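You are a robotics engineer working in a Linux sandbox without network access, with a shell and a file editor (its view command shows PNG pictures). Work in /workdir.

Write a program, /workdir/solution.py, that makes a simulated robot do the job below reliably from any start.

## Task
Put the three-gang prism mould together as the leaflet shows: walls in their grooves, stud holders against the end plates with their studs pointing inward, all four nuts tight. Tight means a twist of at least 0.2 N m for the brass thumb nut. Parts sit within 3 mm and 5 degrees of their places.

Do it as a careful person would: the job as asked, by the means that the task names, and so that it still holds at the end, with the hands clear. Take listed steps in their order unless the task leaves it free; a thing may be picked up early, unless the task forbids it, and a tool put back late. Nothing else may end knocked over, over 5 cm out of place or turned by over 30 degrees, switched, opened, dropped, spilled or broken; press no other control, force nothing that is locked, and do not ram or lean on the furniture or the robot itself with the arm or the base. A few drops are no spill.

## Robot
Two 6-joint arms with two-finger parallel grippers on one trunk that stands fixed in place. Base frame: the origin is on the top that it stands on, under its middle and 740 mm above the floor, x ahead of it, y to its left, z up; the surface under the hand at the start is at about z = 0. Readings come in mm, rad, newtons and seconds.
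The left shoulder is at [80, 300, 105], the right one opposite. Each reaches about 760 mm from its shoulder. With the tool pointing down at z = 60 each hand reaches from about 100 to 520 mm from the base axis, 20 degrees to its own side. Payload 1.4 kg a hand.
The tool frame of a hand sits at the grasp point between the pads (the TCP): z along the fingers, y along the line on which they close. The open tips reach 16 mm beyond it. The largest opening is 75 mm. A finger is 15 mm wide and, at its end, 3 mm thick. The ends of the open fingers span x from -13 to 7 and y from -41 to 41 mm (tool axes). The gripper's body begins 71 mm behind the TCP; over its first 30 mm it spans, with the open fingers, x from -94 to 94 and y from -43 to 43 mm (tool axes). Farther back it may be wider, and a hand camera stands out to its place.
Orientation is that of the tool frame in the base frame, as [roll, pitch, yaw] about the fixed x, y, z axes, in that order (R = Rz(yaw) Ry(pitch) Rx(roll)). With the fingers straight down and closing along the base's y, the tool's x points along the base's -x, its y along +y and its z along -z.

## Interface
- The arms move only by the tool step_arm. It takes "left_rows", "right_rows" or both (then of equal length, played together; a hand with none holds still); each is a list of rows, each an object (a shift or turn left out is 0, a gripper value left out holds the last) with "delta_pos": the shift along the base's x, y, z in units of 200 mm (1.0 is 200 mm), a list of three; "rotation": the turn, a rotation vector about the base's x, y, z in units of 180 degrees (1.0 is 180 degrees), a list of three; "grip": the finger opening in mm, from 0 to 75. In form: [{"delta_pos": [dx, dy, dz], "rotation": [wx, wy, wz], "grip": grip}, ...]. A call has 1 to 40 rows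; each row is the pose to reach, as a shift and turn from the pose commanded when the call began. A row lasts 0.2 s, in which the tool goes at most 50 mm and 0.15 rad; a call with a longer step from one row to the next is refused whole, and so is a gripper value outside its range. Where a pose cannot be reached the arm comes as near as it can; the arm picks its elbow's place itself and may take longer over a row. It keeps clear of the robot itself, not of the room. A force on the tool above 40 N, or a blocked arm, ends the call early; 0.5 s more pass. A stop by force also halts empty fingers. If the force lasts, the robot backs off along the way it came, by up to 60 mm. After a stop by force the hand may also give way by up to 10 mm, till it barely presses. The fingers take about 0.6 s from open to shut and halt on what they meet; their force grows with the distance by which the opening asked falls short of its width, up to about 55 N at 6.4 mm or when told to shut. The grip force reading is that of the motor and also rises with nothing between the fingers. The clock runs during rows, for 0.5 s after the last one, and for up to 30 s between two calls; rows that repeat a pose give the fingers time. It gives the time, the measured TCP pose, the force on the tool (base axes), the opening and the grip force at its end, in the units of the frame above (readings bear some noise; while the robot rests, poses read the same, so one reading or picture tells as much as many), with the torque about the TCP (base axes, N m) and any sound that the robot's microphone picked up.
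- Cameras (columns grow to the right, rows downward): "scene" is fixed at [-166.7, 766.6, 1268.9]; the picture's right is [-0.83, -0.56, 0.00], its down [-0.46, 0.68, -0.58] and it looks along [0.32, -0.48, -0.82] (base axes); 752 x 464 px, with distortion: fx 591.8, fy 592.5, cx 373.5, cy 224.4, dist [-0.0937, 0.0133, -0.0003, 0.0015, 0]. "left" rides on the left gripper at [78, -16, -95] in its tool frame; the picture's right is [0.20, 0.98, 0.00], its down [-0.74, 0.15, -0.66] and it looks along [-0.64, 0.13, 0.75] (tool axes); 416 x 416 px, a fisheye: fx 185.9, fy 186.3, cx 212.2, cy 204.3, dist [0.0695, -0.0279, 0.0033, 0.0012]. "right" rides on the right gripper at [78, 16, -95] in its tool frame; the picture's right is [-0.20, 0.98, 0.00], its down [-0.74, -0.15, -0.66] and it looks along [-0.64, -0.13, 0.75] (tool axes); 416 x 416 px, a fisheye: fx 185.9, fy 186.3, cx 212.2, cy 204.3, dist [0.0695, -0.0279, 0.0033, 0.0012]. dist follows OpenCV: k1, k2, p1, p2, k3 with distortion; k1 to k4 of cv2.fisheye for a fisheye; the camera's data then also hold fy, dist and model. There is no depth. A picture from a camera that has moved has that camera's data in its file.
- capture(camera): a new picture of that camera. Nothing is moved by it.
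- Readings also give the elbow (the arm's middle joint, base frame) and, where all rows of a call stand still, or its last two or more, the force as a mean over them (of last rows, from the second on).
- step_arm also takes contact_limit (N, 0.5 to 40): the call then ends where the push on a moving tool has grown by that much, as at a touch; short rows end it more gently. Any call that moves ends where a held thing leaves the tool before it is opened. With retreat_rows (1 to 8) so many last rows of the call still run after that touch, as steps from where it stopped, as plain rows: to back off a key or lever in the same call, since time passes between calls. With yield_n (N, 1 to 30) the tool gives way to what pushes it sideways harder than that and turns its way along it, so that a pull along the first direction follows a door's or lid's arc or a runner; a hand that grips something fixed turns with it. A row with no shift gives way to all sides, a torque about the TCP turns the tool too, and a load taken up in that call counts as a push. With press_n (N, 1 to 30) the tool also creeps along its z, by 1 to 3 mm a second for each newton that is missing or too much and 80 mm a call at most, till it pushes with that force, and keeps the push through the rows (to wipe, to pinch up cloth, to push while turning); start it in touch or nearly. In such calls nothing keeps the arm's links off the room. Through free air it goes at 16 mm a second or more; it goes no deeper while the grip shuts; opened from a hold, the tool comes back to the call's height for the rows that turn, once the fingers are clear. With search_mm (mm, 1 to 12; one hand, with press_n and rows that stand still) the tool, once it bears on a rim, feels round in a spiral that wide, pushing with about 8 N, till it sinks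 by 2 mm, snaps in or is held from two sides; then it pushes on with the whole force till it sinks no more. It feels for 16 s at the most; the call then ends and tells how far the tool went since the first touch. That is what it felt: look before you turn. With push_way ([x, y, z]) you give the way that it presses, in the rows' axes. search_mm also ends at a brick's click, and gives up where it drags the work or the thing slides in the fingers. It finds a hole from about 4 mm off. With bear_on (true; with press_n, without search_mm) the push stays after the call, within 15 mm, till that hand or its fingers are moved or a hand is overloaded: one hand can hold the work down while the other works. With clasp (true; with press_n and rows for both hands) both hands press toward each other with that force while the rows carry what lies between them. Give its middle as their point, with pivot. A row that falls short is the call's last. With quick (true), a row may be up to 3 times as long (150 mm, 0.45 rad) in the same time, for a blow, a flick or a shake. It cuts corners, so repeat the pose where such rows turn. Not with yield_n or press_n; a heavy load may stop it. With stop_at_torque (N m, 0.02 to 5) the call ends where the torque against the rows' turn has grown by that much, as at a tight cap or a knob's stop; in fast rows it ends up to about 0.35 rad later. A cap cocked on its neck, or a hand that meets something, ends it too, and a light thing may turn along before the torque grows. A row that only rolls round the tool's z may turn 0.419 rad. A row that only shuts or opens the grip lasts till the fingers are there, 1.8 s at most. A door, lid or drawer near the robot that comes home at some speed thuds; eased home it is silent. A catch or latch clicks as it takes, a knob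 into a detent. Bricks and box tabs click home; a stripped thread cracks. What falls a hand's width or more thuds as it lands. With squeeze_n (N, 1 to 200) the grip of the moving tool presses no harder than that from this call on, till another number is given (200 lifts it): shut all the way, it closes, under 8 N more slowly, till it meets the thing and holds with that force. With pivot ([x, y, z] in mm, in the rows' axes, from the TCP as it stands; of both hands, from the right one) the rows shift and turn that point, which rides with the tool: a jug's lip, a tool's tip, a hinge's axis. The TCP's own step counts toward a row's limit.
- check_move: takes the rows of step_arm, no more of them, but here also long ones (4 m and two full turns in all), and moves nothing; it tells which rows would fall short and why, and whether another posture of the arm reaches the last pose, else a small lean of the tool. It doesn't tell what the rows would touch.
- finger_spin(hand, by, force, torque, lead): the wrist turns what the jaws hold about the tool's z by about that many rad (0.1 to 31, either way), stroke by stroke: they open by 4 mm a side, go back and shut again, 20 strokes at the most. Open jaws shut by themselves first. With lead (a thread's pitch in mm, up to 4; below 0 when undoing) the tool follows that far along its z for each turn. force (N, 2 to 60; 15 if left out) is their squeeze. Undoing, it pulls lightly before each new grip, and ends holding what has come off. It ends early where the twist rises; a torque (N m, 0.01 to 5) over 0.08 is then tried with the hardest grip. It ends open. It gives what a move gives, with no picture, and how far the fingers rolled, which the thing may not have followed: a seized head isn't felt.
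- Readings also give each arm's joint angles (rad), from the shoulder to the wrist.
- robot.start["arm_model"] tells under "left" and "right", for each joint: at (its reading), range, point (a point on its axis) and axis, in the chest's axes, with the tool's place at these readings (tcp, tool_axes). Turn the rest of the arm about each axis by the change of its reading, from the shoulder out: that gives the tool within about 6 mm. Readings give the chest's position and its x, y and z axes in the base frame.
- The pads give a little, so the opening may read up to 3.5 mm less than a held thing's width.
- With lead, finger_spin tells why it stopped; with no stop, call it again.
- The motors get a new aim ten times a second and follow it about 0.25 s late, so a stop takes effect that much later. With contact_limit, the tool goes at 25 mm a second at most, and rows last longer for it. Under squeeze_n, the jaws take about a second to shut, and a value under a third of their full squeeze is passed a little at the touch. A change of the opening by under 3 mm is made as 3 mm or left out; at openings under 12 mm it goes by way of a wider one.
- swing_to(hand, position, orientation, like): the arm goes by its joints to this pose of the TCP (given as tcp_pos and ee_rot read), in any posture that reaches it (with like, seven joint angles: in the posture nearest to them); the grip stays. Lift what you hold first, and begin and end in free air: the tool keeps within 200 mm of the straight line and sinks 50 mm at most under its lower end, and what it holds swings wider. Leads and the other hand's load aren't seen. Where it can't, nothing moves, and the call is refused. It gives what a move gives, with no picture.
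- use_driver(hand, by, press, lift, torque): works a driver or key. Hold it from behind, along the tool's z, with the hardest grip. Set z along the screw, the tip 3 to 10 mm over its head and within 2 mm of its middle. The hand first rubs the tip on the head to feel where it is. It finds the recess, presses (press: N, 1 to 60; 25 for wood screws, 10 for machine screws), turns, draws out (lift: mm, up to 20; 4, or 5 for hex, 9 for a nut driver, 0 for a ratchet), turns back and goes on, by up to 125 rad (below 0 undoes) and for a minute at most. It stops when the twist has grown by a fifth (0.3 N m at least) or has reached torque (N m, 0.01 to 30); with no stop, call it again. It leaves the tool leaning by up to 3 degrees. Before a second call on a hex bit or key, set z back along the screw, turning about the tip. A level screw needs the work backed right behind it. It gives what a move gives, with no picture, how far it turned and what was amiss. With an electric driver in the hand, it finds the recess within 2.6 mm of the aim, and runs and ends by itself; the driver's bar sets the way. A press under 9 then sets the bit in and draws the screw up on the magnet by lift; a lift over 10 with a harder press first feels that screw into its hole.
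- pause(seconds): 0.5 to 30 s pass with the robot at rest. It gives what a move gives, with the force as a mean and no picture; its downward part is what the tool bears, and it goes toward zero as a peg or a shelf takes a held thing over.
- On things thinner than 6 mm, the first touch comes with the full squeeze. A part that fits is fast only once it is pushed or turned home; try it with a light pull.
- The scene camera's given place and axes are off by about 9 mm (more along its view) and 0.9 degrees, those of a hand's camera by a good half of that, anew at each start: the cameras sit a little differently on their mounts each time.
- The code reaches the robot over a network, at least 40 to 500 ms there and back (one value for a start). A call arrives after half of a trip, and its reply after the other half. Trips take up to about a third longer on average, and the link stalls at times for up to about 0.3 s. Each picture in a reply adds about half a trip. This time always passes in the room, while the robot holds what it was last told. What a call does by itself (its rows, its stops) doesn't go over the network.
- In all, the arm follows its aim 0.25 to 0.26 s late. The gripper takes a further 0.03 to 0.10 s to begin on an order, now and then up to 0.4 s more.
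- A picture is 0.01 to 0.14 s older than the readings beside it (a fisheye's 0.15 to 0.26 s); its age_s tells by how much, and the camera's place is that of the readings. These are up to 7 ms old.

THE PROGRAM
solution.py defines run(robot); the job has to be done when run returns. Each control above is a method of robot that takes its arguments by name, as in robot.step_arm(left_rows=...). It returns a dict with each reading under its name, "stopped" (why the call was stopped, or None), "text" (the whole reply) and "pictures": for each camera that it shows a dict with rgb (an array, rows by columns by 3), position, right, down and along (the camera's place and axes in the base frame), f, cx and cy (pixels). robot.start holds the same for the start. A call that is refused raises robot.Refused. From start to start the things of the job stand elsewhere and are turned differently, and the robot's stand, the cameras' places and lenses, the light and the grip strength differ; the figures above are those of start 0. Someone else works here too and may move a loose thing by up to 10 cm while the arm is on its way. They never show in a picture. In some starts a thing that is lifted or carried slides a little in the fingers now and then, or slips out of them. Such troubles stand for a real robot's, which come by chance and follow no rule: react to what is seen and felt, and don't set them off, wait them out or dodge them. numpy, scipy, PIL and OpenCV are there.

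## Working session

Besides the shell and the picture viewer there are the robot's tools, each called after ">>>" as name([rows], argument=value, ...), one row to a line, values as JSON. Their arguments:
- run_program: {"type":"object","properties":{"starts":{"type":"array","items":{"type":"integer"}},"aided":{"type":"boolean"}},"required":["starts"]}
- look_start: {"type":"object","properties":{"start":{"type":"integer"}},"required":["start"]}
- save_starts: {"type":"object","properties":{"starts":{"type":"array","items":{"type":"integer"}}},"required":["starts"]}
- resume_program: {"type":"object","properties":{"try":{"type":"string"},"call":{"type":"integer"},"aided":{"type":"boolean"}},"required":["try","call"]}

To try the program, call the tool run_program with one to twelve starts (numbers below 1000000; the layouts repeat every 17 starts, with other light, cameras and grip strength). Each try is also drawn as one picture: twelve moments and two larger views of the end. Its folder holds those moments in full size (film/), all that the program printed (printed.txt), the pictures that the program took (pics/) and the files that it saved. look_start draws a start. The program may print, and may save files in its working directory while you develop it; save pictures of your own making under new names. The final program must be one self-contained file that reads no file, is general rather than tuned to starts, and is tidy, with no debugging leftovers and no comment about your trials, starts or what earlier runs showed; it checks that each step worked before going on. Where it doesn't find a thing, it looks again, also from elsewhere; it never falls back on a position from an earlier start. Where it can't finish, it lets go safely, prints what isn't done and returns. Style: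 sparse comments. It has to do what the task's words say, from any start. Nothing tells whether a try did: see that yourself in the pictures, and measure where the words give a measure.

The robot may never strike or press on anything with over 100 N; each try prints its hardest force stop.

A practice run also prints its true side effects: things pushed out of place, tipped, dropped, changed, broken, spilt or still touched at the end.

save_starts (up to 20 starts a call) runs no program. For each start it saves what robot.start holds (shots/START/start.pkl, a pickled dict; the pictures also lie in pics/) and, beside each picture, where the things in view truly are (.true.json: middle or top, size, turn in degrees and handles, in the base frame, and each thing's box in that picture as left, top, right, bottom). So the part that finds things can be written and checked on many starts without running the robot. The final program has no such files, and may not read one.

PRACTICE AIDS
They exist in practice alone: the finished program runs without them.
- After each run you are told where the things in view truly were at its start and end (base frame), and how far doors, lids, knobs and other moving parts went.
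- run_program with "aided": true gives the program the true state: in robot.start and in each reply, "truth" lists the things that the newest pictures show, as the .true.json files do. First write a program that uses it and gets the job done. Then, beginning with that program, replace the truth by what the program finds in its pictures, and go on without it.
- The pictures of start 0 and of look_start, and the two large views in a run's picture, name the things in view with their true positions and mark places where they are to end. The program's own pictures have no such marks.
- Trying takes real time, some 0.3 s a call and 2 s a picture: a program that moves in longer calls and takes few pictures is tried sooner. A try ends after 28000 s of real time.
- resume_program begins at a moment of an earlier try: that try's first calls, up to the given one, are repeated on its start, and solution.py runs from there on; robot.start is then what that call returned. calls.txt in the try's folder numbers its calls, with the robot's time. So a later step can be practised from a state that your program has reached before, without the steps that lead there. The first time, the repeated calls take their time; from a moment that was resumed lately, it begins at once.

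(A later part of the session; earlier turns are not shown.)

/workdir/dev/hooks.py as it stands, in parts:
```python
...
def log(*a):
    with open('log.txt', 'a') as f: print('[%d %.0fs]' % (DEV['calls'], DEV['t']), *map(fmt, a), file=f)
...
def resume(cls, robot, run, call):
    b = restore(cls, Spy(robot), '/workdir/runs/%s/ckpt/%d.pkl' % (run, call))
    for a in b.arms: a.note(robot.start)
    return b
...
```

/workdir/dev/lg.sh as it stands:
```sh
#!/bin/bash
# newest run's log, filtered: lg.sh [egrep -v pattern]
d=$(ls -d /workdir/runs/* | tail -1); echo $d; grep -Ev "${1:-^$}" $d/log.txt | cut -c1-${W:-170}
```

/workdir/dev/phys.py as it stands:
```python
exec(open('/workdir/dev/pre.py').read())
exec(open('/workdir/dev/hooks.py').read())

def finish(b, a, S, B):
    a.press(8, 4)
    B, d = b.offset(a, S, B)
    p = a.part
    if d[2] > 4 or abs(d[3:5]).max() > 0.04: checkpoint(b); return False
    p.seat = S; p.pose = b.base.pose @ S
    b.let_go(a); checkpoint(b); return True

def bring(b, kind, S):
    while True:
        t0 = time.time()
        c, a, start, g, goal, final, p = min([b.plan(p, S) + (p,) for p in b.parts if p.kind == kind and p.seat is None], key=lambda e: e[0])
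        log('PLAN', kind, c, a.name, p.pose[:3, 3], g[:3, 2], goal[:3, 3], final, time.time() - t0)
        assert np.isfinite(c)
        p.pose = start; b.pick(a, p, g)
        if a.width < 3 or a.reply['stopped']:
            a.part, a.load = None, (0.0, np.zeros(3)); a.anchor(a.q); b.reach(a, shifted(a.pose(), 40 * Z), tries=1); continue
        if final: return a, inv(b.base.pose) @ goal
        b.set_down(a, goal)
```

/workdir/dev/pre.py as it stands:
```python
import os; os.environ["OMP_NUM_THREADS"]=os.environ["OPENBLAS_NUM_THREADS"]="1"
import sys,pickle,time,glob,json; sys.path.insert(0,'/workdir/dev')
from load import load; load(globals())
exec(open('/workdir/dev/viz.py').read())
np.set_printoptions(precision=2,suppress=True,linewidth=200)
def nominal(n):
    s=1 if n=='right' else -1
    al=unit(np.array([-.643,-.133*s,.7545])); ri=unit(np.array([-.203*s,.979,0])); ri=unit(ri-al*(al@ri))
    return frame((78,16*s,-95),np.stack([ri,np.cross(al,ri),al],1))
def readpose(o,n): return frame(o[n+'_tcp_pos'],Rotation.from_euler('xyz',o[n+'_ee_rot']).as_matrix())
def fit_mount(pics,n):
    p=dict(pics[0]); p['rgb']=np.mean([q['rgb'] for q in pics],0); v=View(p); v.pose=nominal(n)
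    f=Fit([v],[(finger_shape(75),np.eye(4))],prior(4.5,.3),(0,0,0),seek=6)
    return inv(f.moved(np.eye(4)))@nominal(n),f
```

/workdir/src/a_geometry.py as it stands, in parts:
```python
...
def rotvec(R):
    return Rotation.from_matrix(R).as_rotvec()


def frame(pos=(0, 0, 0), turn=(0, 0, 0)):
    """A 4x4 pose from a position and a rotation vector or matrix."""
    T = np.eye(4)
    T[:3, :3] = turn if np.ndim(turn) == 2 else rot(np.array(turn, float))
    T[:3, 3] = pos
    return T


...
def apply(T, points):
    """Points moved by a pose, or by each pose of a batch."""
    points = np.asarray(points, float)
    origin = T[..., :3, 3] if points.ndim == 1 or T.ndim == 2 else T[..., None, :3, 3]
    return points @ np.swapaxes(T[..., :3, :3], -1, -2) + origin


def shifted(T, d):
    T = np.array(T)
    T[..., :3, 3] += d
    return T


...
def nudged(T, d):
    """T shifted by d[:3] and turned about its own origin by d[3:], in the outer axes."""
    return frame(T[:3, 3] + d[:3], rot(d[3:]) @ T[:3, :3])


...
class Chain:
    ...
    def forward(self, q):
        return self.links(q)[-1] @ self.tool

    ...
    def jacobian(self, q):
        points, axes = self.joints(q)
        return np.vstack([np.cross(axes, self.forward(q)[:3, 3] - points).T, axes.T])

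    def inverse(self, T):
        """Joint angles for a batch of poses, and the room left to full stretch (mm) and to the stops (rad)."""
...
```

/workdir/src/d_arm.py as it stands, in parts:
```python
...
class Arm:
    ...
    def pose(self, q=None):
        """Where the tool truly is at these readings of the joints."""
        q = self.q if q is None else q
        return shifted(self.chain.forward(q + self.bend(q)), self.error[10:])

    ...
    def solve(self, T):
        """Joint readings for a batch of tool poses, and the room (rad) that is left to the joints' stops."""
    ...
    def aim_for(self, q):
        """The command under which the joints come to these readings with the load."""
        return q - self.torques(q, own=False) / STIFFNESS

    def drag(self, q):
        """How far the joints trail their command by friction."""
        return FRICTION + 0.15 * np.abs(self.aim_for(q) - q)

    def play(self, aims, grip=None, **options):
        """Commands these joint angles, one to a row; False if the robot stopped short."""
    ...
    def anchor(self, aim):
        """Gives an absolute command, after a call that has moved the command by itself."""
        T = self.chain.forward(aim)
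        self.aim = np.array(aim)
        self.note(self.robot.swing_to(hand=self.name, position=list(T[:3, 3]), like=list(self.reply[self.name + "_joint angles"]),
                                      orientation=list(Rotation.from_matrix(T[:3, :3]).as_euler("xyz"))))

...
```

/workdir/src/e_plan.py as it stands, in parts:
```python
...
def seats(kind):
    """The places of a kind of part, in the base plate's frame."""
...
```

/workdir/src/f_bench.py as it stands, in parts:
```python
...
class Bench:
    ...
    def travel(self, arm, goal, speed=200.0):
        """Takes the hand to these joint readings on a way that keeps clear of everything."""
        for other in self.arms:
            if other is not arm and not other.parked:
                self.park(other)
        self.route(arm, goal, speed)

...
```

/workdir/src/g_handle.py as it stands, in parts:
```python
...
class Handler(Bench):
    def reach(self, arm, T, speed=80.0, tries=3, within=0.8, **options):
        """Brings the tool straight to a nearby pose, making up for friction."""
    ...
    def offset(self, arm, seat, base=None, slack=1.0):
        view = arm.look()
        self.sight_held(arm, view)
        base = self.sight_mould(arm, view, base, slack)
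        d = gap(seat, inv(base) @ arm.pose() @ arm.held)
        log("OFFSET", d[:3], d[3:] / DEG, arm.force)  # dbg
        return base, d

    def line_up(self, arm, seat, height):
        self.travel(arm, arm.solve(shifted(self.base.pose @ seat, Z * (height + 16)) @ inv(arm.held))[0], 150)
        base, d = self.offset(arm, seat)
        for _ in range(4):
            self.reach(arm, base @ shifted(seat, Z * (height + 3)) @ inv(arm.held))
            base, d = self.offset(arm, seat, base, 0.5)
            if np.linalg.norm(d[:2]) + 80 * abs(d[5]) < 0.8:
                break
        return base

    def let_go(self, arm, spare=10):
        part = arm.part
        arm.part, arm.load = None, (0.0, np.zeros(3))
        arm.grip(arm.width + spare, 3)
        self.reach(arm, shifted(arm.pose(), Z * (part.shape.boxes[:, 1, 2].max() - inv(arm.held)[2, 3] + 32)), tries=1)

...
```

```bash
cd /workdir; W=250 dev/lg.sh | sed 's/^\[[0-9 s]*\] //; s/  */ /g'
```

```text
/workdir/runs/017_start0
 reach [-1.65 1.31 0.16] [0.31 0.32 0.03] [ 0.8 -0.7 1.2 7.5 -1.5 1.4] [ 1. 13. -10. 15. -2. 2.]
up [-0. 0.62 -4.99 4.37 0. -0. ] [ 0.98 0.62 1.07 1.34 1.51 -0.71]
fast mean [ -2.65 -2.73 -19.93 1.9 1.68 -0.02] std [0.76 0.46 1.36 0.11 0.16 0.17] lag [ -6.14 -17.6 10.85 2.52 -3.95 -6.1 ] [1.68 3.59 5.29 3.9 2.6 2.61]
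slow mean [ -2.41 -2.61 -21.04 1.96 1.78 -0.01] std [0.45 0.46 0.93 0.15 0.06 0.11] lag [ -5.19 -19.38 9.31 3.75 -3. -5.54] [0.87 4.19 4.87 2.41 1.74 2.54]
wide mean [ -2.97 -2.52 -21.18 2.11 1.77 -0.01] std [0.49 0.3 0.67 0.16 0.1 0.09] lag [ -6.75 -20.08 9.51 1.75 -4.76 -6.93] [1.09 2.2 3.96 2.9 2.37 1.95]
short mean [ -3.03 -2.79 -20.42 1.99 1.7 -0.14] std [0.47 0.57 1.65 0.19 0.16 0.05] lag [ -7.23 -18.06 9.36 2.82 -4.43 -5.13] [1.54 5.19 2.84 1.67 2.32 1.66]
down [-0.66 1.08 -8.69 0.21 0.12 -0.01]
down [ 0.52 0.85 -8.31 0.22 0.1 0.11]
down [-0.24 0.95 -7.72 -0.01 -0.14 -0.1 ]
down [-0.56 0.5 -9.11 0.33 0.17 0.08]
```

```bash
cd /workdir; python3 - <<'E'
p='src/g_handle.py'; s=open(p).read()
i=s.index('    def line_up'); j=s.index('    def let_go')
s=s[:i]+'''    def land(self, arm, aim):
        """Commands these joint angles so that every joint comes to them from the same side each time."""
        J = arm.chain.jacobian(arm.q)
        side = np.sign(np.linalg.solve(J, np.r_[Z, 0, 0, 0]))
        side[[0, 4, 5]] = 1, -np.sign(J[:2, 0] @ J[:2, 4]), -np.sign(J[5, 0] * J[5, 5])
        stroke = side * (2 * arm.drag(arm.q) + 0.013)
        arm.play([aim + stroke * t for t in (1, 1, 0.6, 0.3, 0.1, 0, 0)])
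        return side

    def line_up(self, arm, seat, height, error=np.zeros(6)):
        self.travel(arm, arm.solve(shifted(self.base.pose @ seat, Z * (height + 16)) @ inv(arm.held))[0], 150)
        base, d = self.offset(arm, seat)
        lag = None
        for _ in range(5):
            goal = arm.solve(base @ nudged(shifted(seat, Z * (height + (6 if lag is None else 3))), error) @ inv(arm.held))[0]
            if lag is None:
                side = np.sign(goal - arm.q)
                lag = np.r_[-1, side[1:4], 0, 0] * arm.drag(goal)
            self.land(arm, arm.aim_for(goal) + lag)
            lag = arm.aim - arm.aim_for(arm.q)
            base, d = self.offset(arm, seat, base, 0.5)
            d -= error
            if np.linalg.norm(d[:2]) + 80 * abs(d[5]) < 1.0 and abs(d[2] - height - 3) < 3 and np.abs(d[3:5]).max() < 0.012:
                break
        return base, d

    def wiggle(self, arm, depth, radius=6.0, turns=3):
        """Lowers the held part on what is under it while it goes round in a widening ring and yaws to and fro."""
        J = arm.chain.jacobian(arm.q)
        centre = apply(arm.pose() @ arm.held, np.zeros(3)) - arm.pose()[:3, 3]
        t = np.r_[np.zeros(3), np.linspace(0, 1, 7 * turns), 1, 1]
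        size = np.where(t % 1 > 0, 0.5 + 0.5 * t, 0)
        phase = 2 * np.pi * turns * t
        yaw = size * np.sin(0.6 * phase) * 0.018
        sink = np.minimum(np.arange(1, len(t) + 1) / 4, 1) * (depth - 3) + 3 * t
        d = np.c_[size * radius * np.cos(phase), size * radius * np.sin(phase), -sink, 0 * t, 0 * t, yaw]
        d[:, :3] -= np.cross(d[:, 3:], centre)
        arm.play(arm.aim + np.linalg.solve(J, d.T).T)

'''+s[j:]
open(p,'w').write(s)
E
cat > solution.py <<'E'
exec(open('/workdir/dev/phys.py').read())
def run(robot):
    b = resume(Handler, robot, '015_start0', 302); a = b.arms[0]
    b.parts = [p for p in b.parts if not (p.kind == 'wall' and p.seat is not None and p.seat[1, 3] < 0)]
    S = seats('wall')[3]
    if (inv(b.base.pose) @ a.pose() @ a.held)[0, 0] < 0: S = S @ frame(turn=Z * np.pi)
    for e in [(0, 0, 0), (1.2, 0, 0), (-1.2, 0, 0), (0, 1.2, 0), (0, -1.2, 0), (0, 0, .7), (1, -1, -.5), (2, 0, 0), (0, 2, 0), (-2, -2, 0)]:
        b.reach(a, shifted(a.pose(), 20 * Z), tries=1)
        B, d = b.line_up(a, S, 40, np.array([e[0], e[1], 0, 0, 0, e[2] * DEG]))
        b.wiggle(a, d[2] - 40 + 9)
        B, d = b.offset(a, S, B); log('RESULT', e, d[2] - 40)
E
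```

```text
(no output)
```

>>> resume_program(try="015_start0", call=302)

```text
start 0: the program ran to its end; ended at 649 s after 118 calls; force stops 0; side effects: gang wall is still touched; picture: runs/018_start0/film.png
truly, at the start (base frame, mm): studded base plate middle [385.0, -34.0, 34.0], turned -96.0 degrees; grooved end plate middle [460.0, 462.0, 20.0], turned 65.0 degrees; grooved end plate middle [245.0, 380.0, 20.0], turned -90.0 degrees; mould wall middle [199.0, 246.0, 20.0], turned -115.0 degrees; mould wall middle [278.0, 263.0, 20.0], turned -80.0 degrees; mould wall middle [338.0, 222.0, 20.0], turned -91.0 degrees; mould wall middle [442.0, 245.0, 20.0], turned 120.0 degrees; brass stud holder middle [244.0, -222.0, 28.0], turned -93.0 degrees; brass stud holder middle [241.0, -282.0, 28.0], turned -93.0 degrees; brass stud holder middle [238.0, -342.0, 28.0], turned -93.0 degrees; brass stud holder middle [316.0, -211.0, 28.0], turned 87.0 degrees; brass stud holder middle [313.0, -271.0, 28.0], turned 87.0 degrees; brass stud holder middle [310.0, -331.0, 28.0], turned 87.0 degrees; blue clamp bar middle [388.0, -407.0, 5.0], turned -91.0 degrees; blue clamp bar middle [295.0, -561.0, 5.0], turned 117.0 degrees; brass thumb nut middle [138.0, 49.0, 8.0], turned 83.0 degrees
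truly, at the end (base frame, mm): studded base plate middle [385.0, -34.0, 34.0], turned -96.0 degrees; grooved end plate middle [395.0, 61.0, 30.0], turned 84.0 degrees; grooved end plate middle [375.0, -129.0, 30.0], turned -96.0 degrees; mould wall middle [311.0, -26.0, 56.0], turned 84.0 degrees; mould wall middle [461.0, -39.0, 50.0], turned 84.0 degrees; mould wall middle [343.0, 221.0, 20.0], turned -90.0 degrees; mould wall middle [360.0, -31.0, 30.0], turned 84.0 degrees; brass stud holder middle [244.0, -222.0, 28.0], turned -93.0 degrees; brass stud holder middle [241.0, -282.0, 28.0], turned -93.0 degrees; brass stud holder middle [238.0, -342.0, 28.0], turned -93.0 degrees; brass stud holder middle [316.0, -211.0, 28.0], turned 87.0 degrees; brass stud holder middle [313.0, -271.0, 28.0], turned 87.0 degrees; brass stud holder middle [310.0, -331.0, 28.0], turned 87.0 degrees; blue clamp bar middle [388.0, -407.0, 5.0], turned -91.0 degrees; blue clamp bar middle [295.0, -561.0, 5.0], turned 117.0 degrees; brass thumb nut middle [138.0, 49.0, 8.0], turned 83.0 degrees
```

```bash
cd /workdir; W=90 dev/lg.sh "held|mould|reach|route" | sed 's/^\[[0-9 s]*\] //; s/  */ /g'
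```

```text
/workdir/runs/018_start0
OFFSET [ 0.01 -2.91 52.87] [-0.21 -0.18 0.51] [ 3.1 -3.6 -4.5]
OFFSET [-1.91 0.29 43.6 ] [-0.46 0.47 0.02] [ 3.2 -4.3 -4.2]
OFFSET [-0.6 0.05 43.62] [0.32 0.2 0.21] [ 3.1 -4.7 -4.4]
OFFSET [-1.26 -4.1 41.28] [-0.75 1.35 -0.25] [ 3.6 -4.1 -1.2]
RESULT (0, 0, 0) 1.28
OFFSET [ 0.86 -2.17 55.49] [-0.53 -0.12 0.55] [ 2.3 -1.8 -3.4]
OFFSET [-2.13 1.32 43.63] [-0.3 -0.09 0.21] [ 2.2 -5. -4.8]
OFFSET [ 1.43 -0.1 42.14] [-0.11 -0.19 -0.32] [ 3.2 -4.8 -4.7]
OFFSET [ 3.02 -4.07 39.85] [-0.78 -0.01 -0.59] [ 2.4 -2.8 -4.4]
RESULT (1.2, 0, 0) -0.15
OFFSET [-0.59 -1.61 55.45] [-0.31 -0.07 0.58] [-0.5 3. -6.3]
OFFSET [-5.34 1.15 44.29] [-0.35 0.78 -0.08] [ 2.8 -6.8 -4.6]
OFFSET [-0.55 0.58 43.18] [ 0.19 -0.17 -0.01] [ 3.4 -5. -4.7]
OFFSET [-1.27 0.18 37.01] [ 0.32 0.39 -0.11] [ 1.8 -2.6 -3.5]
RESULT (-1.2, 0, 0) -2.99
OFFSET [-1.33 -3.81 57.66] [-0.66 0.01 0.74] [-2.2 4.5 -6.9]
OFFSET [-2.58 1.22 42.8 ] [-0.27 -0.07 0.11] [ 2.5 -5.2 -4.6]
OFFSET [-0.22 1.13 42.95] [0.17 0.39 0.28] [ 3.2 -4.9 -4.6]
OFFSET [ 0.98 -3.04 40.74] [-0.86 0.67 0.02] [-0.4 -1.6 -3.6]
RESULT (0, 1.2, 0) 0.74
OFFSET [-0.17 -3.72 56.69] [-0.63 0. 0.18] [-3.8 8.6 -9.2]
OFFSET [-5.04 -0.76 47.23] [-0.61 0.7 0.76] [ 2.2 -4.5 -3.7]
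OFFSET [-5.03 -2.01 46.45] [-0.38 1.45 -0.23] [ 1.8 -4.7 -1.5]
OFFSET [-2.63 -3.06 46.76] [-0.55 1.21 -0.25] [ 2.9 -4.7 -1.4]
OFFSET [-2.53 -2.52 47.87] [-0.59 0.49 0.13] [ 1.6 -4.5 -1.1]
OFFSET [-1.42 -3.06 46.04] [-0.43 1.03 0.19] [ 1.6 -4.2 0. ]
OFFSET [10.34 0.12 29.13] [ 0.35 -3.78 -0.96] [ 2.7 -7.1 1. ]
RESULT (0, -1.2, 0) -10.87
OFFSET [-3.71 -2.62 53.85] [-0.22 -0.85 0.55] [ 1.7 -1.8 -5.5]
OFFSET [-0.63 1.13 43.35] [-0.22 -0.8 1.39] [ 1.4 -3.8 -5.6]
OFFSET [-1.05 -0.98 56.01] [-1.2 2.44 0.27] [-1.6 -0.4 -4. ]
OFFSET [ 2.63 1.21 30.82] [ 1.25 -2.65 0.9 ] [ 0.5 -2.6 -5. ]
OFFSET [-2.4 -0.94 54.62] [-1.02 1.91 0.72] [-2.9 3.8 -5.3]
OFFSET [ 1.82 1.51 31.67] [ 1.44 -2.26 0.84] [ 0.6 -3.2 -4. ]
OFFSET [ 2.79 -2.44 35.23] [ 0.92 -1.05 0.67] [ 1.8 -2.5 -4.1]
RESULT (0, 0, 0.7) -4.77
OFFSET [-1.3 -2.6 52.73] [-0.01 -1.17 0.41] [ 0.9 0.6 -6.5]
OFFSET [-0.54 -1.81 44.22] [-0.48 -0.62 -0.15] [ 2.7 -4.5 -4.2]
OFFSET [ 1.33 -0.72 55.23] [-0.9 0.76 -0.42] [ 0.1 0.4 -5. ]
OFFSET [ 2.61 0.79 33.6 ] [ 0.98 -1.85 -0.23] [ 1.4 -2.6 -3.9]
OFFSET [-0.51 -2.92 52.42] [-1.03 1.09 -0.61] [-0.3 -0.1 -4.8]
OFFSET [ 2.21 -0.36 42.94] [ 0.2 -0.24 -0.32] [-0.4 -0.2 -4.2]
OFFSET [ 2.24 -0.47 33.35] [ 0.53 -2.15 -0.53] [ 0.1 -3.1 -1. ]
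RESULT (1, -1, -0.5) -6.65
OFFSET [-1.07 -3.24 55.32] [-0.51 0.05 0.26] [ 3.4 -4.4 -3.5]
OFFSET [-0.48 -1.76 44.97] [-0.4 -0.31 0.46] [ 3.2 -4.8 -4.4]
OFFSET [-0.55 0.08 54.56] [-1.07 0.34 0.19] [ 0. 0.4 -4.6]
OFFSET [ 4.67 0.95 41.12] [ 0.32 -1.09 0.26] [-0.6 -0.1 -5.1]
OFFSET [ 1.51 -1.26 41.98] [ 0.14 -0.71 0.18] [-2. 1.1 -5.7]
OFFSET [ 2.8 -0.19 45.14] [-0.44 -0.42 0.33] [-0.7 -0.6 -4.7]
OFFSET [ 2.93 -0.86 34.54] [-0.62 -3. 0.07] [ 1.5 -2.2 -0.8]
RESULT (2, 0, 0) -5.46
OFFSET [-6.27 -3.32 56.13] [-0.84 0.14 0.34] [ 2.8 -2.5 -4. ]
OFFSET [-0.32 0.63 57.04] [-1.51 0.86 0.67] [-0.2 -0.2 -3.5]
OFFSET [-0.37 1.8 42.37] [0.2 0.06 0.01] [ 0.4 -1.2 -4.2]
OFFSET [-0.8 -0.25 26.23] [ 0.84 0.54 -0.22] [ 0.5 -1.4 -5.7]
RESULT (0, 2, 0) -13.77
OFFSET [-2.26 -4.75 54.43] [-0.32 -0.52 0.9 ] [ 0.2 1.2 -8.9]
OFFSET [-4.82 -2.06 59.39] [-1.58 1.17 0.35] [ 0.2 0. -5.2]
OFFSET [-0.72 -0.97 37.81] [ 0.57 -0.11 -0.07] [-2.5 2.6 -7. ]
OFFSET [-3.72 -3.04 46.38] [-0.47 0.15 0.03] [ 0. -0.4 -4.1]
OFFSET [-1.55 -2.78 43.89] [0.11 0.01 0.06] [-1.2 1.2 -5.1]
OFFSET [-0.48 -0.06 24.05] [ 1.41 -0.06 -0.2 ] [ 2.4 -2.1 -4.4]
RESULT (-2, -2, 0) -15.95
```

```bash
cd /workdir; python3 - <<'E'
p='src/g_handle.py'; s=open(p).read()
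i=s.index('    def land'); j=s.index('    def let_go')
s=s[:i]+'''    def line_up(self, arm, seat, height, error=np.zeros(6)):
        self.travel(arm, arm.solve(shifted(self.base.pose @ seat, Z * (height + 18)) @ inv(arm.held))[0], 150)
        base, d = self.offset(arm, seat)
        J = arm.chain.jacobian(arm.q)
        side = np.array([1, np.sign(J[2, 1]), np.sign(J[2, 2]), -np.sign(J[2, 2]) * np.sign(J[3:, 2] @ J[3:, 3]),
                         -np.sign(J[:2, 0] @ J[:2, 4]), -np.sign(J[5, 0] * J[5, 5])])
        lag = -side * arm.drag(arm.q)
        for attempt in range(5):
            goal = arm.solve(base @ nudged(shifted(seat, Z * (height + (3.5 if attempt else 10))), error) @ inv(arm.held))[0]
            stroke = side * (2 * arm.drag(goal) + 0.013)
            arm.play([arm.aim_for(goal) + lag + stroke * t for t in (1, 1, 0.6, 0.3, 0.1, 0, 0)])
            base, d = self.offset(arm, seat, base, 0.5)
            if d[2] > height + 1.5 or not attempt:
                lag = arm.aim - arm.aim_for(arm.q)
            log("   lag", lag * 1000)  # dbg
            d -= error
            if np.linalg.norm(d[:2]) + 80 * abs(d[5]) < 1.2 and d[2] < height + 7 and np.abs(d[3:5]).max() < 0.012:
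                break
        return base, d

    def wiggle(self, arm, force, radius=4.5, turns=3, count=11):
        """Presses the held part lightly on what is under it while it goes round in a widening ring and yaws to and fro."""
        J = arm.chain.jacobian(arm.q)
        t = np.r_[np.zeros(3), np.linspace(0, 1, count * turns), 1]
        size = np.where(t % 1 > 0, 0.5 + 0.5 * t, 0)
        phase = 2 * np.pi * turns * t
        d = size[:, None] * np.c_[radius * np.cos(phase), radius * np.sin(phase), np.zeros((len(t), 3)), 0.016 * np.sin(1.4 * phase)]
        arm.play([arm.chain.inverse(nudged(arm.chain.forward(arm.aim), row))[0] for row in d], press_n=force, push_way=[0, 0, -1])
        log("force", arm.force, arm.reply.get(arm.name + "_mean force"))  # dbg
        arm.anchor(arm.q)

'''+s[j:]
open(p,'w').write(s)
E
cat > solution.py <<'E'
exec(open('/workdir/dev/phys.py').read())
def run(robot):
    b = resume(Handler, robot, '015_start0', 302); a = b.arms[0]
    b.parts = [p for p in b.parts if not (p.kind == 'wall' and p.seat is not None and p.seat[1, 3] < 0)]
    S = seats('wall')[3]
    if (inv(b.base.pose) @ a.pose() @ a.held)[0, 0] < 0: S = S @ frame(turn=Z * np.pi)
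    d = [0, 0, 40]
    for e in [(0, 0, 0), (1.2, 0, 0), (-1.2, 0, 0), (0, 1.2, 0), (0, -1.2, 0), (0, 0, .7), (1, -1, -.5), (2, 0, 0), (0, 2, 0), (-2, -2, 0)]:
        b.reach(a, shifted(a.pose(), (58 - d[2]) * Z), tries=1)
        B, d = b.line_up(a, S, 40, np.array([e[0], e[1], 0, 0, 0, e[2] * DEG]))
        b.wiggle(a, 1.5)
        B, d = b.offset(a, S, B); log('RESULT', e, d[2] - 40, a.held[:3, 3], rotvec(a.held[:3, :3] @ DOWN) / DEG)
E
```

```text
(no output)
```

>>> resume_program(try="015_start0", call=302)

```text
start 0: the program ran to its end; ended at 681 s after 124 calls; force stops 0; side effects: gang wall is still touched; picture: runs/019_start0/film.png
truly, at the start (base frame, mm): studded base plate middle [385.0, -34.0, 34.0], turned -96.0 degrees; grooved end plate middle [460.0, 462.0, 20.0], turned 65.0 degrees; grooved end plate middle [245.0, 380.0, 20.0], turned -90.0 degrees; mould wall middle [199.0, 246.0, 20.0], turned -115.0 degrees; mould wall middle [278.0, 263.0, 20.0], turned -80.0 degrees; mould wall middle [338.0, 222.0, 20.0], turned -91.0 degrees; mould wall middle [442.0, 245.0, 20.0], turned 120.0 degrees; brass stud holder middle [244.0, -222.0, 28.0], turned -93.0 degrees; brass stud holder middle [241.0, -282.0, 28.0], turned -93.0 degrees; brass stud holder middle [238.0, -342.0, 28.0], turned -93.0 degrees; brass stud holder middle [316.0, -211.0, 28.0], turned 87.0 degrees; brass stud holder middle [313.0, -271.0, 28.0], turned 87.0 degrees; brass stud holder middle [310.0, -331.0, 28.0], turned 87.0 degrees; blue clamp bar middle [388.0, -407.0, 5.0], turned -91.0 degrees; blue clamp bar middle [295.0, -561.0, 5.0], turned 117.0 degrees; brass thumb nut middle [138.0, 49.0, 8.0], turned 83.0 degrees
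truly, at the end (base frame, mm): studded base plate middle [385.0, -34.0, 34.0], turned -96.0 degrees; grooved end plate middle [395.0, 61.0, 30.0], turned 84.0 degrees; grooved end plate middle [375.0, -129.0, 30.0], turned -96.0 degrees; mould wall middle [311.0, -27.0, 30.0], turned 84.0 degrees; mould wall middle [461.0, -40.0, 50.0], turned 84.0 degrees; mould wall middle [343.0, 221.0, 20.0], turned -90.0 degrees; mould wall middle [360.0, -31.0, 30.0], turned 84.0 degrees; brass stud holder middle [244.0, -222.0, 28.0], turned -93.0 degrees; brass stud holder middle [241.0, -282.0, 28.0], turned -93.0 degrees; brass stud holder middle [238.0, -342.0, 28.0], turned -93.0 degrees; brass stud holder middle [316.0, -211.0, 28.0], turned 87.0 degrees; brass stud holder middle [313.0, -271.0, 28.0], turned 87.0 degrees; brass stud holder middle [310.0, -331.0, 28.0], turned 87.0 degrees; blue clamp bar middle [388.0, -407.0, 5.0], turned -91.0 degrees; blue clamp bar middle [295.0, -561.0, 5.0], turned 117.0 degrees; brass thumb nut middle [138.0, 49.0, 8.0], turned 83.0 degrees
```

```bash
cd /workdir; W=100 dev/lg.sh "held|mould|reach|route|lag" | sed 's/^\[[0-9 s]*\] //; s/  */ /g'
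```

```text
/workdir/runs/019_start0
OFFSET [-0.08 -3.34 54.48] [-0.18 -0.13 0.59] [ 3.6 -4.5 -4. ]
OFFSET [-2.31 0.83 46.88] [-0.02 0.69 -0.24] [-0.9 -0.1 -5.9]
OFFSET [-1.45 0.49 47.15] [-0.29 0.26 -0.06] [-0.1 -0.3 -4. ]
OFFSET [-0.65 0.14 41.82] [-0.1 -0.01 -0.15] [-1.4 1.1 -4. ]
force [ 2.5 -6.6 3.6] None
OFFSET [0.04 0. 1.52] [ 0.07 1.18 -0.08] [-1.7 0.6 0.2]
RESULT (0, 0, 0) -38.48 [ 1.73 -0.28 26.08] [-0.05 3.74 0.02]
OFFSET [-3.66 -3.5 62.89] [-1.11 -0.17 0.68] [-1.8 4.4 -6.6]
OFFSET [-2.44 1.83 48.81] [-0.1 0.83 -0.15] [ 0.9 -2.7 -3.5]
OFFSET [ 2.77 -0.46 41.95] [ 0.23 -0.25 -0.13] [-0.5 0.5 -5.2]
OFFSET [ 1.18 -0.33 44.3 ] [0.14 0.11 0.2 ] [-0.5 -1. -3.5]
force [ 1.6 -4.3 1.5] None
OFFSET [ 1.92 -0.42 26.41] [ 0.05 -3.05 -0.71] [-0.3 -0.6 -0.3]
RESULT (1.2, 0, 0) -13.59 [-0.9 0.17 24.66] [0.17 6.36 0.98]
OFFSET [-3.58 0.04 55.98] [ 0.38 -2.34 -0.02] [ 3.2 -4.9 -4. ]
OFFSET [-0.81 -0.87 47.09] [ 0.15 -0.54 0.08] [-3.6 4.3 -5.9]
OFFSET [-2.74 -1.47 46.64] [-0.24 0.21 0.22] [-1.2 1.6 -3.8]
OFFSET [-1.63 1.24 41.76] [ 0.53 -0.92 0.08] [-1.4 0. -4.6]
OFFSET [-0.36 0.77 43.36] [-0.04 -0.22 -0.11] [-0.4 -0.2 -3.4]
OFFSET [-0.89 -1.48 43.88] [ 0.03 -0.09 0.53] [-0.9 -0.6 -4.1]
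force [ 1.4 -4.7 1.9] None
OFFSET [-1.79 -2.25 25.73] [ 0.26 -3.69 0.16] [ 0.9 -2.3 0.5]
RESULT (-1.2, 0, 0) -14.27 [-0.38 -0.45 25.56] [ 1.18 14.07 0.96]
OFFSET [-1.52 -1.25 60.21] [-0.63 -2.38 0.54] [ 2.2 -3.8 -3.4]
OFFSET [-0.38 -0.86 47.02] [-0.31 -1.19 0.51] [-0.9 1.8 -5.4]
OFFSET [ 0.93 0.52 42.48] [ 0.05 -1.22 0.33] [-0.4 -0.1 -4.3]
OFFSET [ 0.93 1.53 41.28] [ 0.25 -0.41 0.24] [-3.1 2.9 -6.1]
OFFSET [ 1.13 1.26 42.93] [ 0.24 -0.05 0.17] [ 0.1 -1.2 -3.3]
OFFSET [ 0.09 1.5 42.81] [ 0.08 -0.32 0.13] [ 0.1 -1.2 -3.6]
force [ 1.1 -2.2 1.3] None
OFFSET [-0.35 -0.53 -1.71] [-0.01 -0.35 0.02] [ 2.1 -0.6 0.9]
RESULT (0, 1.2, 0) -41.71 [ 7.75 0.08 25.91] [ 1.2 21.37 -0.35]
OFFSET [-1.44 -2.6 57.18] [-0.31 -0.47 0.48] [ 2.4 -1.1 -7.7]
OFFSET [-4.09 -1.94 50.59] [-0.53 0.37 -0.11] [ 1.3 -1.8 -3.4]
OFFSET [-0.06 -0.45 41.95] [-0.09 0.07 -0.29] [-0.6 -0.1 -4.2]
force [ 1.7 -3.1 3.8] None
OFFSET [-0.99 -0.35 -1.32] [ 0.13 -0.01 -0.14] [ 0.4 -0.3 -0.1]
RESULT (0, -1.2, 0) -41.32 [ 7.88 -0.06 25.34] [ 1.06 22.55 -0.19]
OFFSET [-4.69 -6.18 59.65] [-0.86 0.22 0.82] [ 2.6 -2.5 -5.4]
OFFSET [-2.27 0.36 48.31] [-0.2 0.33 0.46] [-1.7 1.1 -5.1]
OFFSET [-1.16 -0.84 45.74] [-0.08 0.29 0.51] [-1.1 0.1 -4.2]
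OFFSET [ 0.65 0.25 42.91] [-0.13 0.01 0.86] [-1.2 1. -5.5]
force [0.4 0.3 0. ] None
OFFSET [ 1. -2.48 38.5 ] [-0.87 -0.13 0.47] [ 1. -2.2 -0.1]
RESULT (0, 0, 0.7) -1.50 [ 8.01 0.01 24.52] [ 0.84 23.89 -0.18]
OFFSET [-3.53 -4.5 61.96] [-0.74 -0.07 0.67] [-1.8 4.2 -6.3]
OFFSET [-1.85 -0.68 49.86] [-0.19 0.35 -0.7 ] [-1.1 -0.6 -4.6]
OFFSET [ 1.15 -0.84 43.51] [ 0.05 0.2 -0.45] [-0.1 0.2 -4.2]
force [ 1.2 -3.5 0.5] None
OFFSET [ 0.41 -0.18 -1.54] [ 0.74 -0.47 -0.11] [-3.6 2.6 -2.3]
RESULT (1, -1, -0.5) -41.54 [ 8.91 0.05 24.61] [ 0.97 25.65 -0.56]
OFFSET [-4.16 -5.62 58.13] [-0.96 0.11 0.64] [ 5.4 -4.4 -3.4]
OFFSET [ 0.34 0.46 49.28] [-0.26 0. -0.04] [-0.6 -0.2 -3.4]
OFFSET [ 1.03 0.3 44.46] [-0.09 0.01 -0.13] [-0.7 -0.7 -3.3]
force [ 2.4 -1.7 2. ] None
OFFSET [-0.3 -0.39 -0.92] [-0.23 -0.18 -0.12] [-2.9 2.6 -1.1]
RESULT (2, 0, 0) -40.92 [ 9.34 0.02 23.49] [ 0.82 27.57 -0.36]
OFFSET [-3.24 -6.78 59.36] [-1.05 -0.65 1.05] [ 1. -1.4 -5.5]
OFFSET [-3.37 2.44 48.87] [-0.61 0.46 -0.79] [ 0. 0.2 -3.6]
OFFSET [-0.42 0.7 45.08] [0.09 1.17 0.17] [-0.1 -0.6 -4.4]
OFFSET [ 0.83 3.1 43.44] [-0.12 -0.85 -0.19] [-0.8 0.1 -4.9]
OFFSET [-0.76 1.43 43.73] [-0.06 0.11 -0.07] [ 0. -0.7 -3.8]
force [ 0.3 -1.3 -3.6] None
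OFFSET [-0.07 0.08 -1.06] [ 0.29 -0.17 -0.15] [-2.6 1.6 -1.9]
RESULT (0, 2, 0) -41.06 [ 9.47 0.12 23.45] [ 0.62 28.81 -0.23]
OFFSET [-3.44 -5.38 59.11] [-0.74 -0.29 0.98] [ 3.6 -2.8 -4.8]
OFFSET [-6.03 -3. 50.23] [-0.24 1.41 -0.94] [-2.2 2.4 -4.4]
OFFSET [-1.17 -1.6 44.03] [-0.14 -0.13 0.51] [-1.3 0.2 -4.2]
OFFSET [-2.15 -1.51 44.87] [-0.37 -0.06 -0.11] [ 0.9 -0.8 -4.4]
force [-1. -1.1 0.5] None
OFFSET [-0.74 -0.17 -0.31] [ 0.39 0.4 -0.42] [ 0.6 -1.7 -1.9]
RESULT (-2, -2, 0) -40.31 [10.09 -0.03 22.13] [ 0.61 28.81 -0.04]
```

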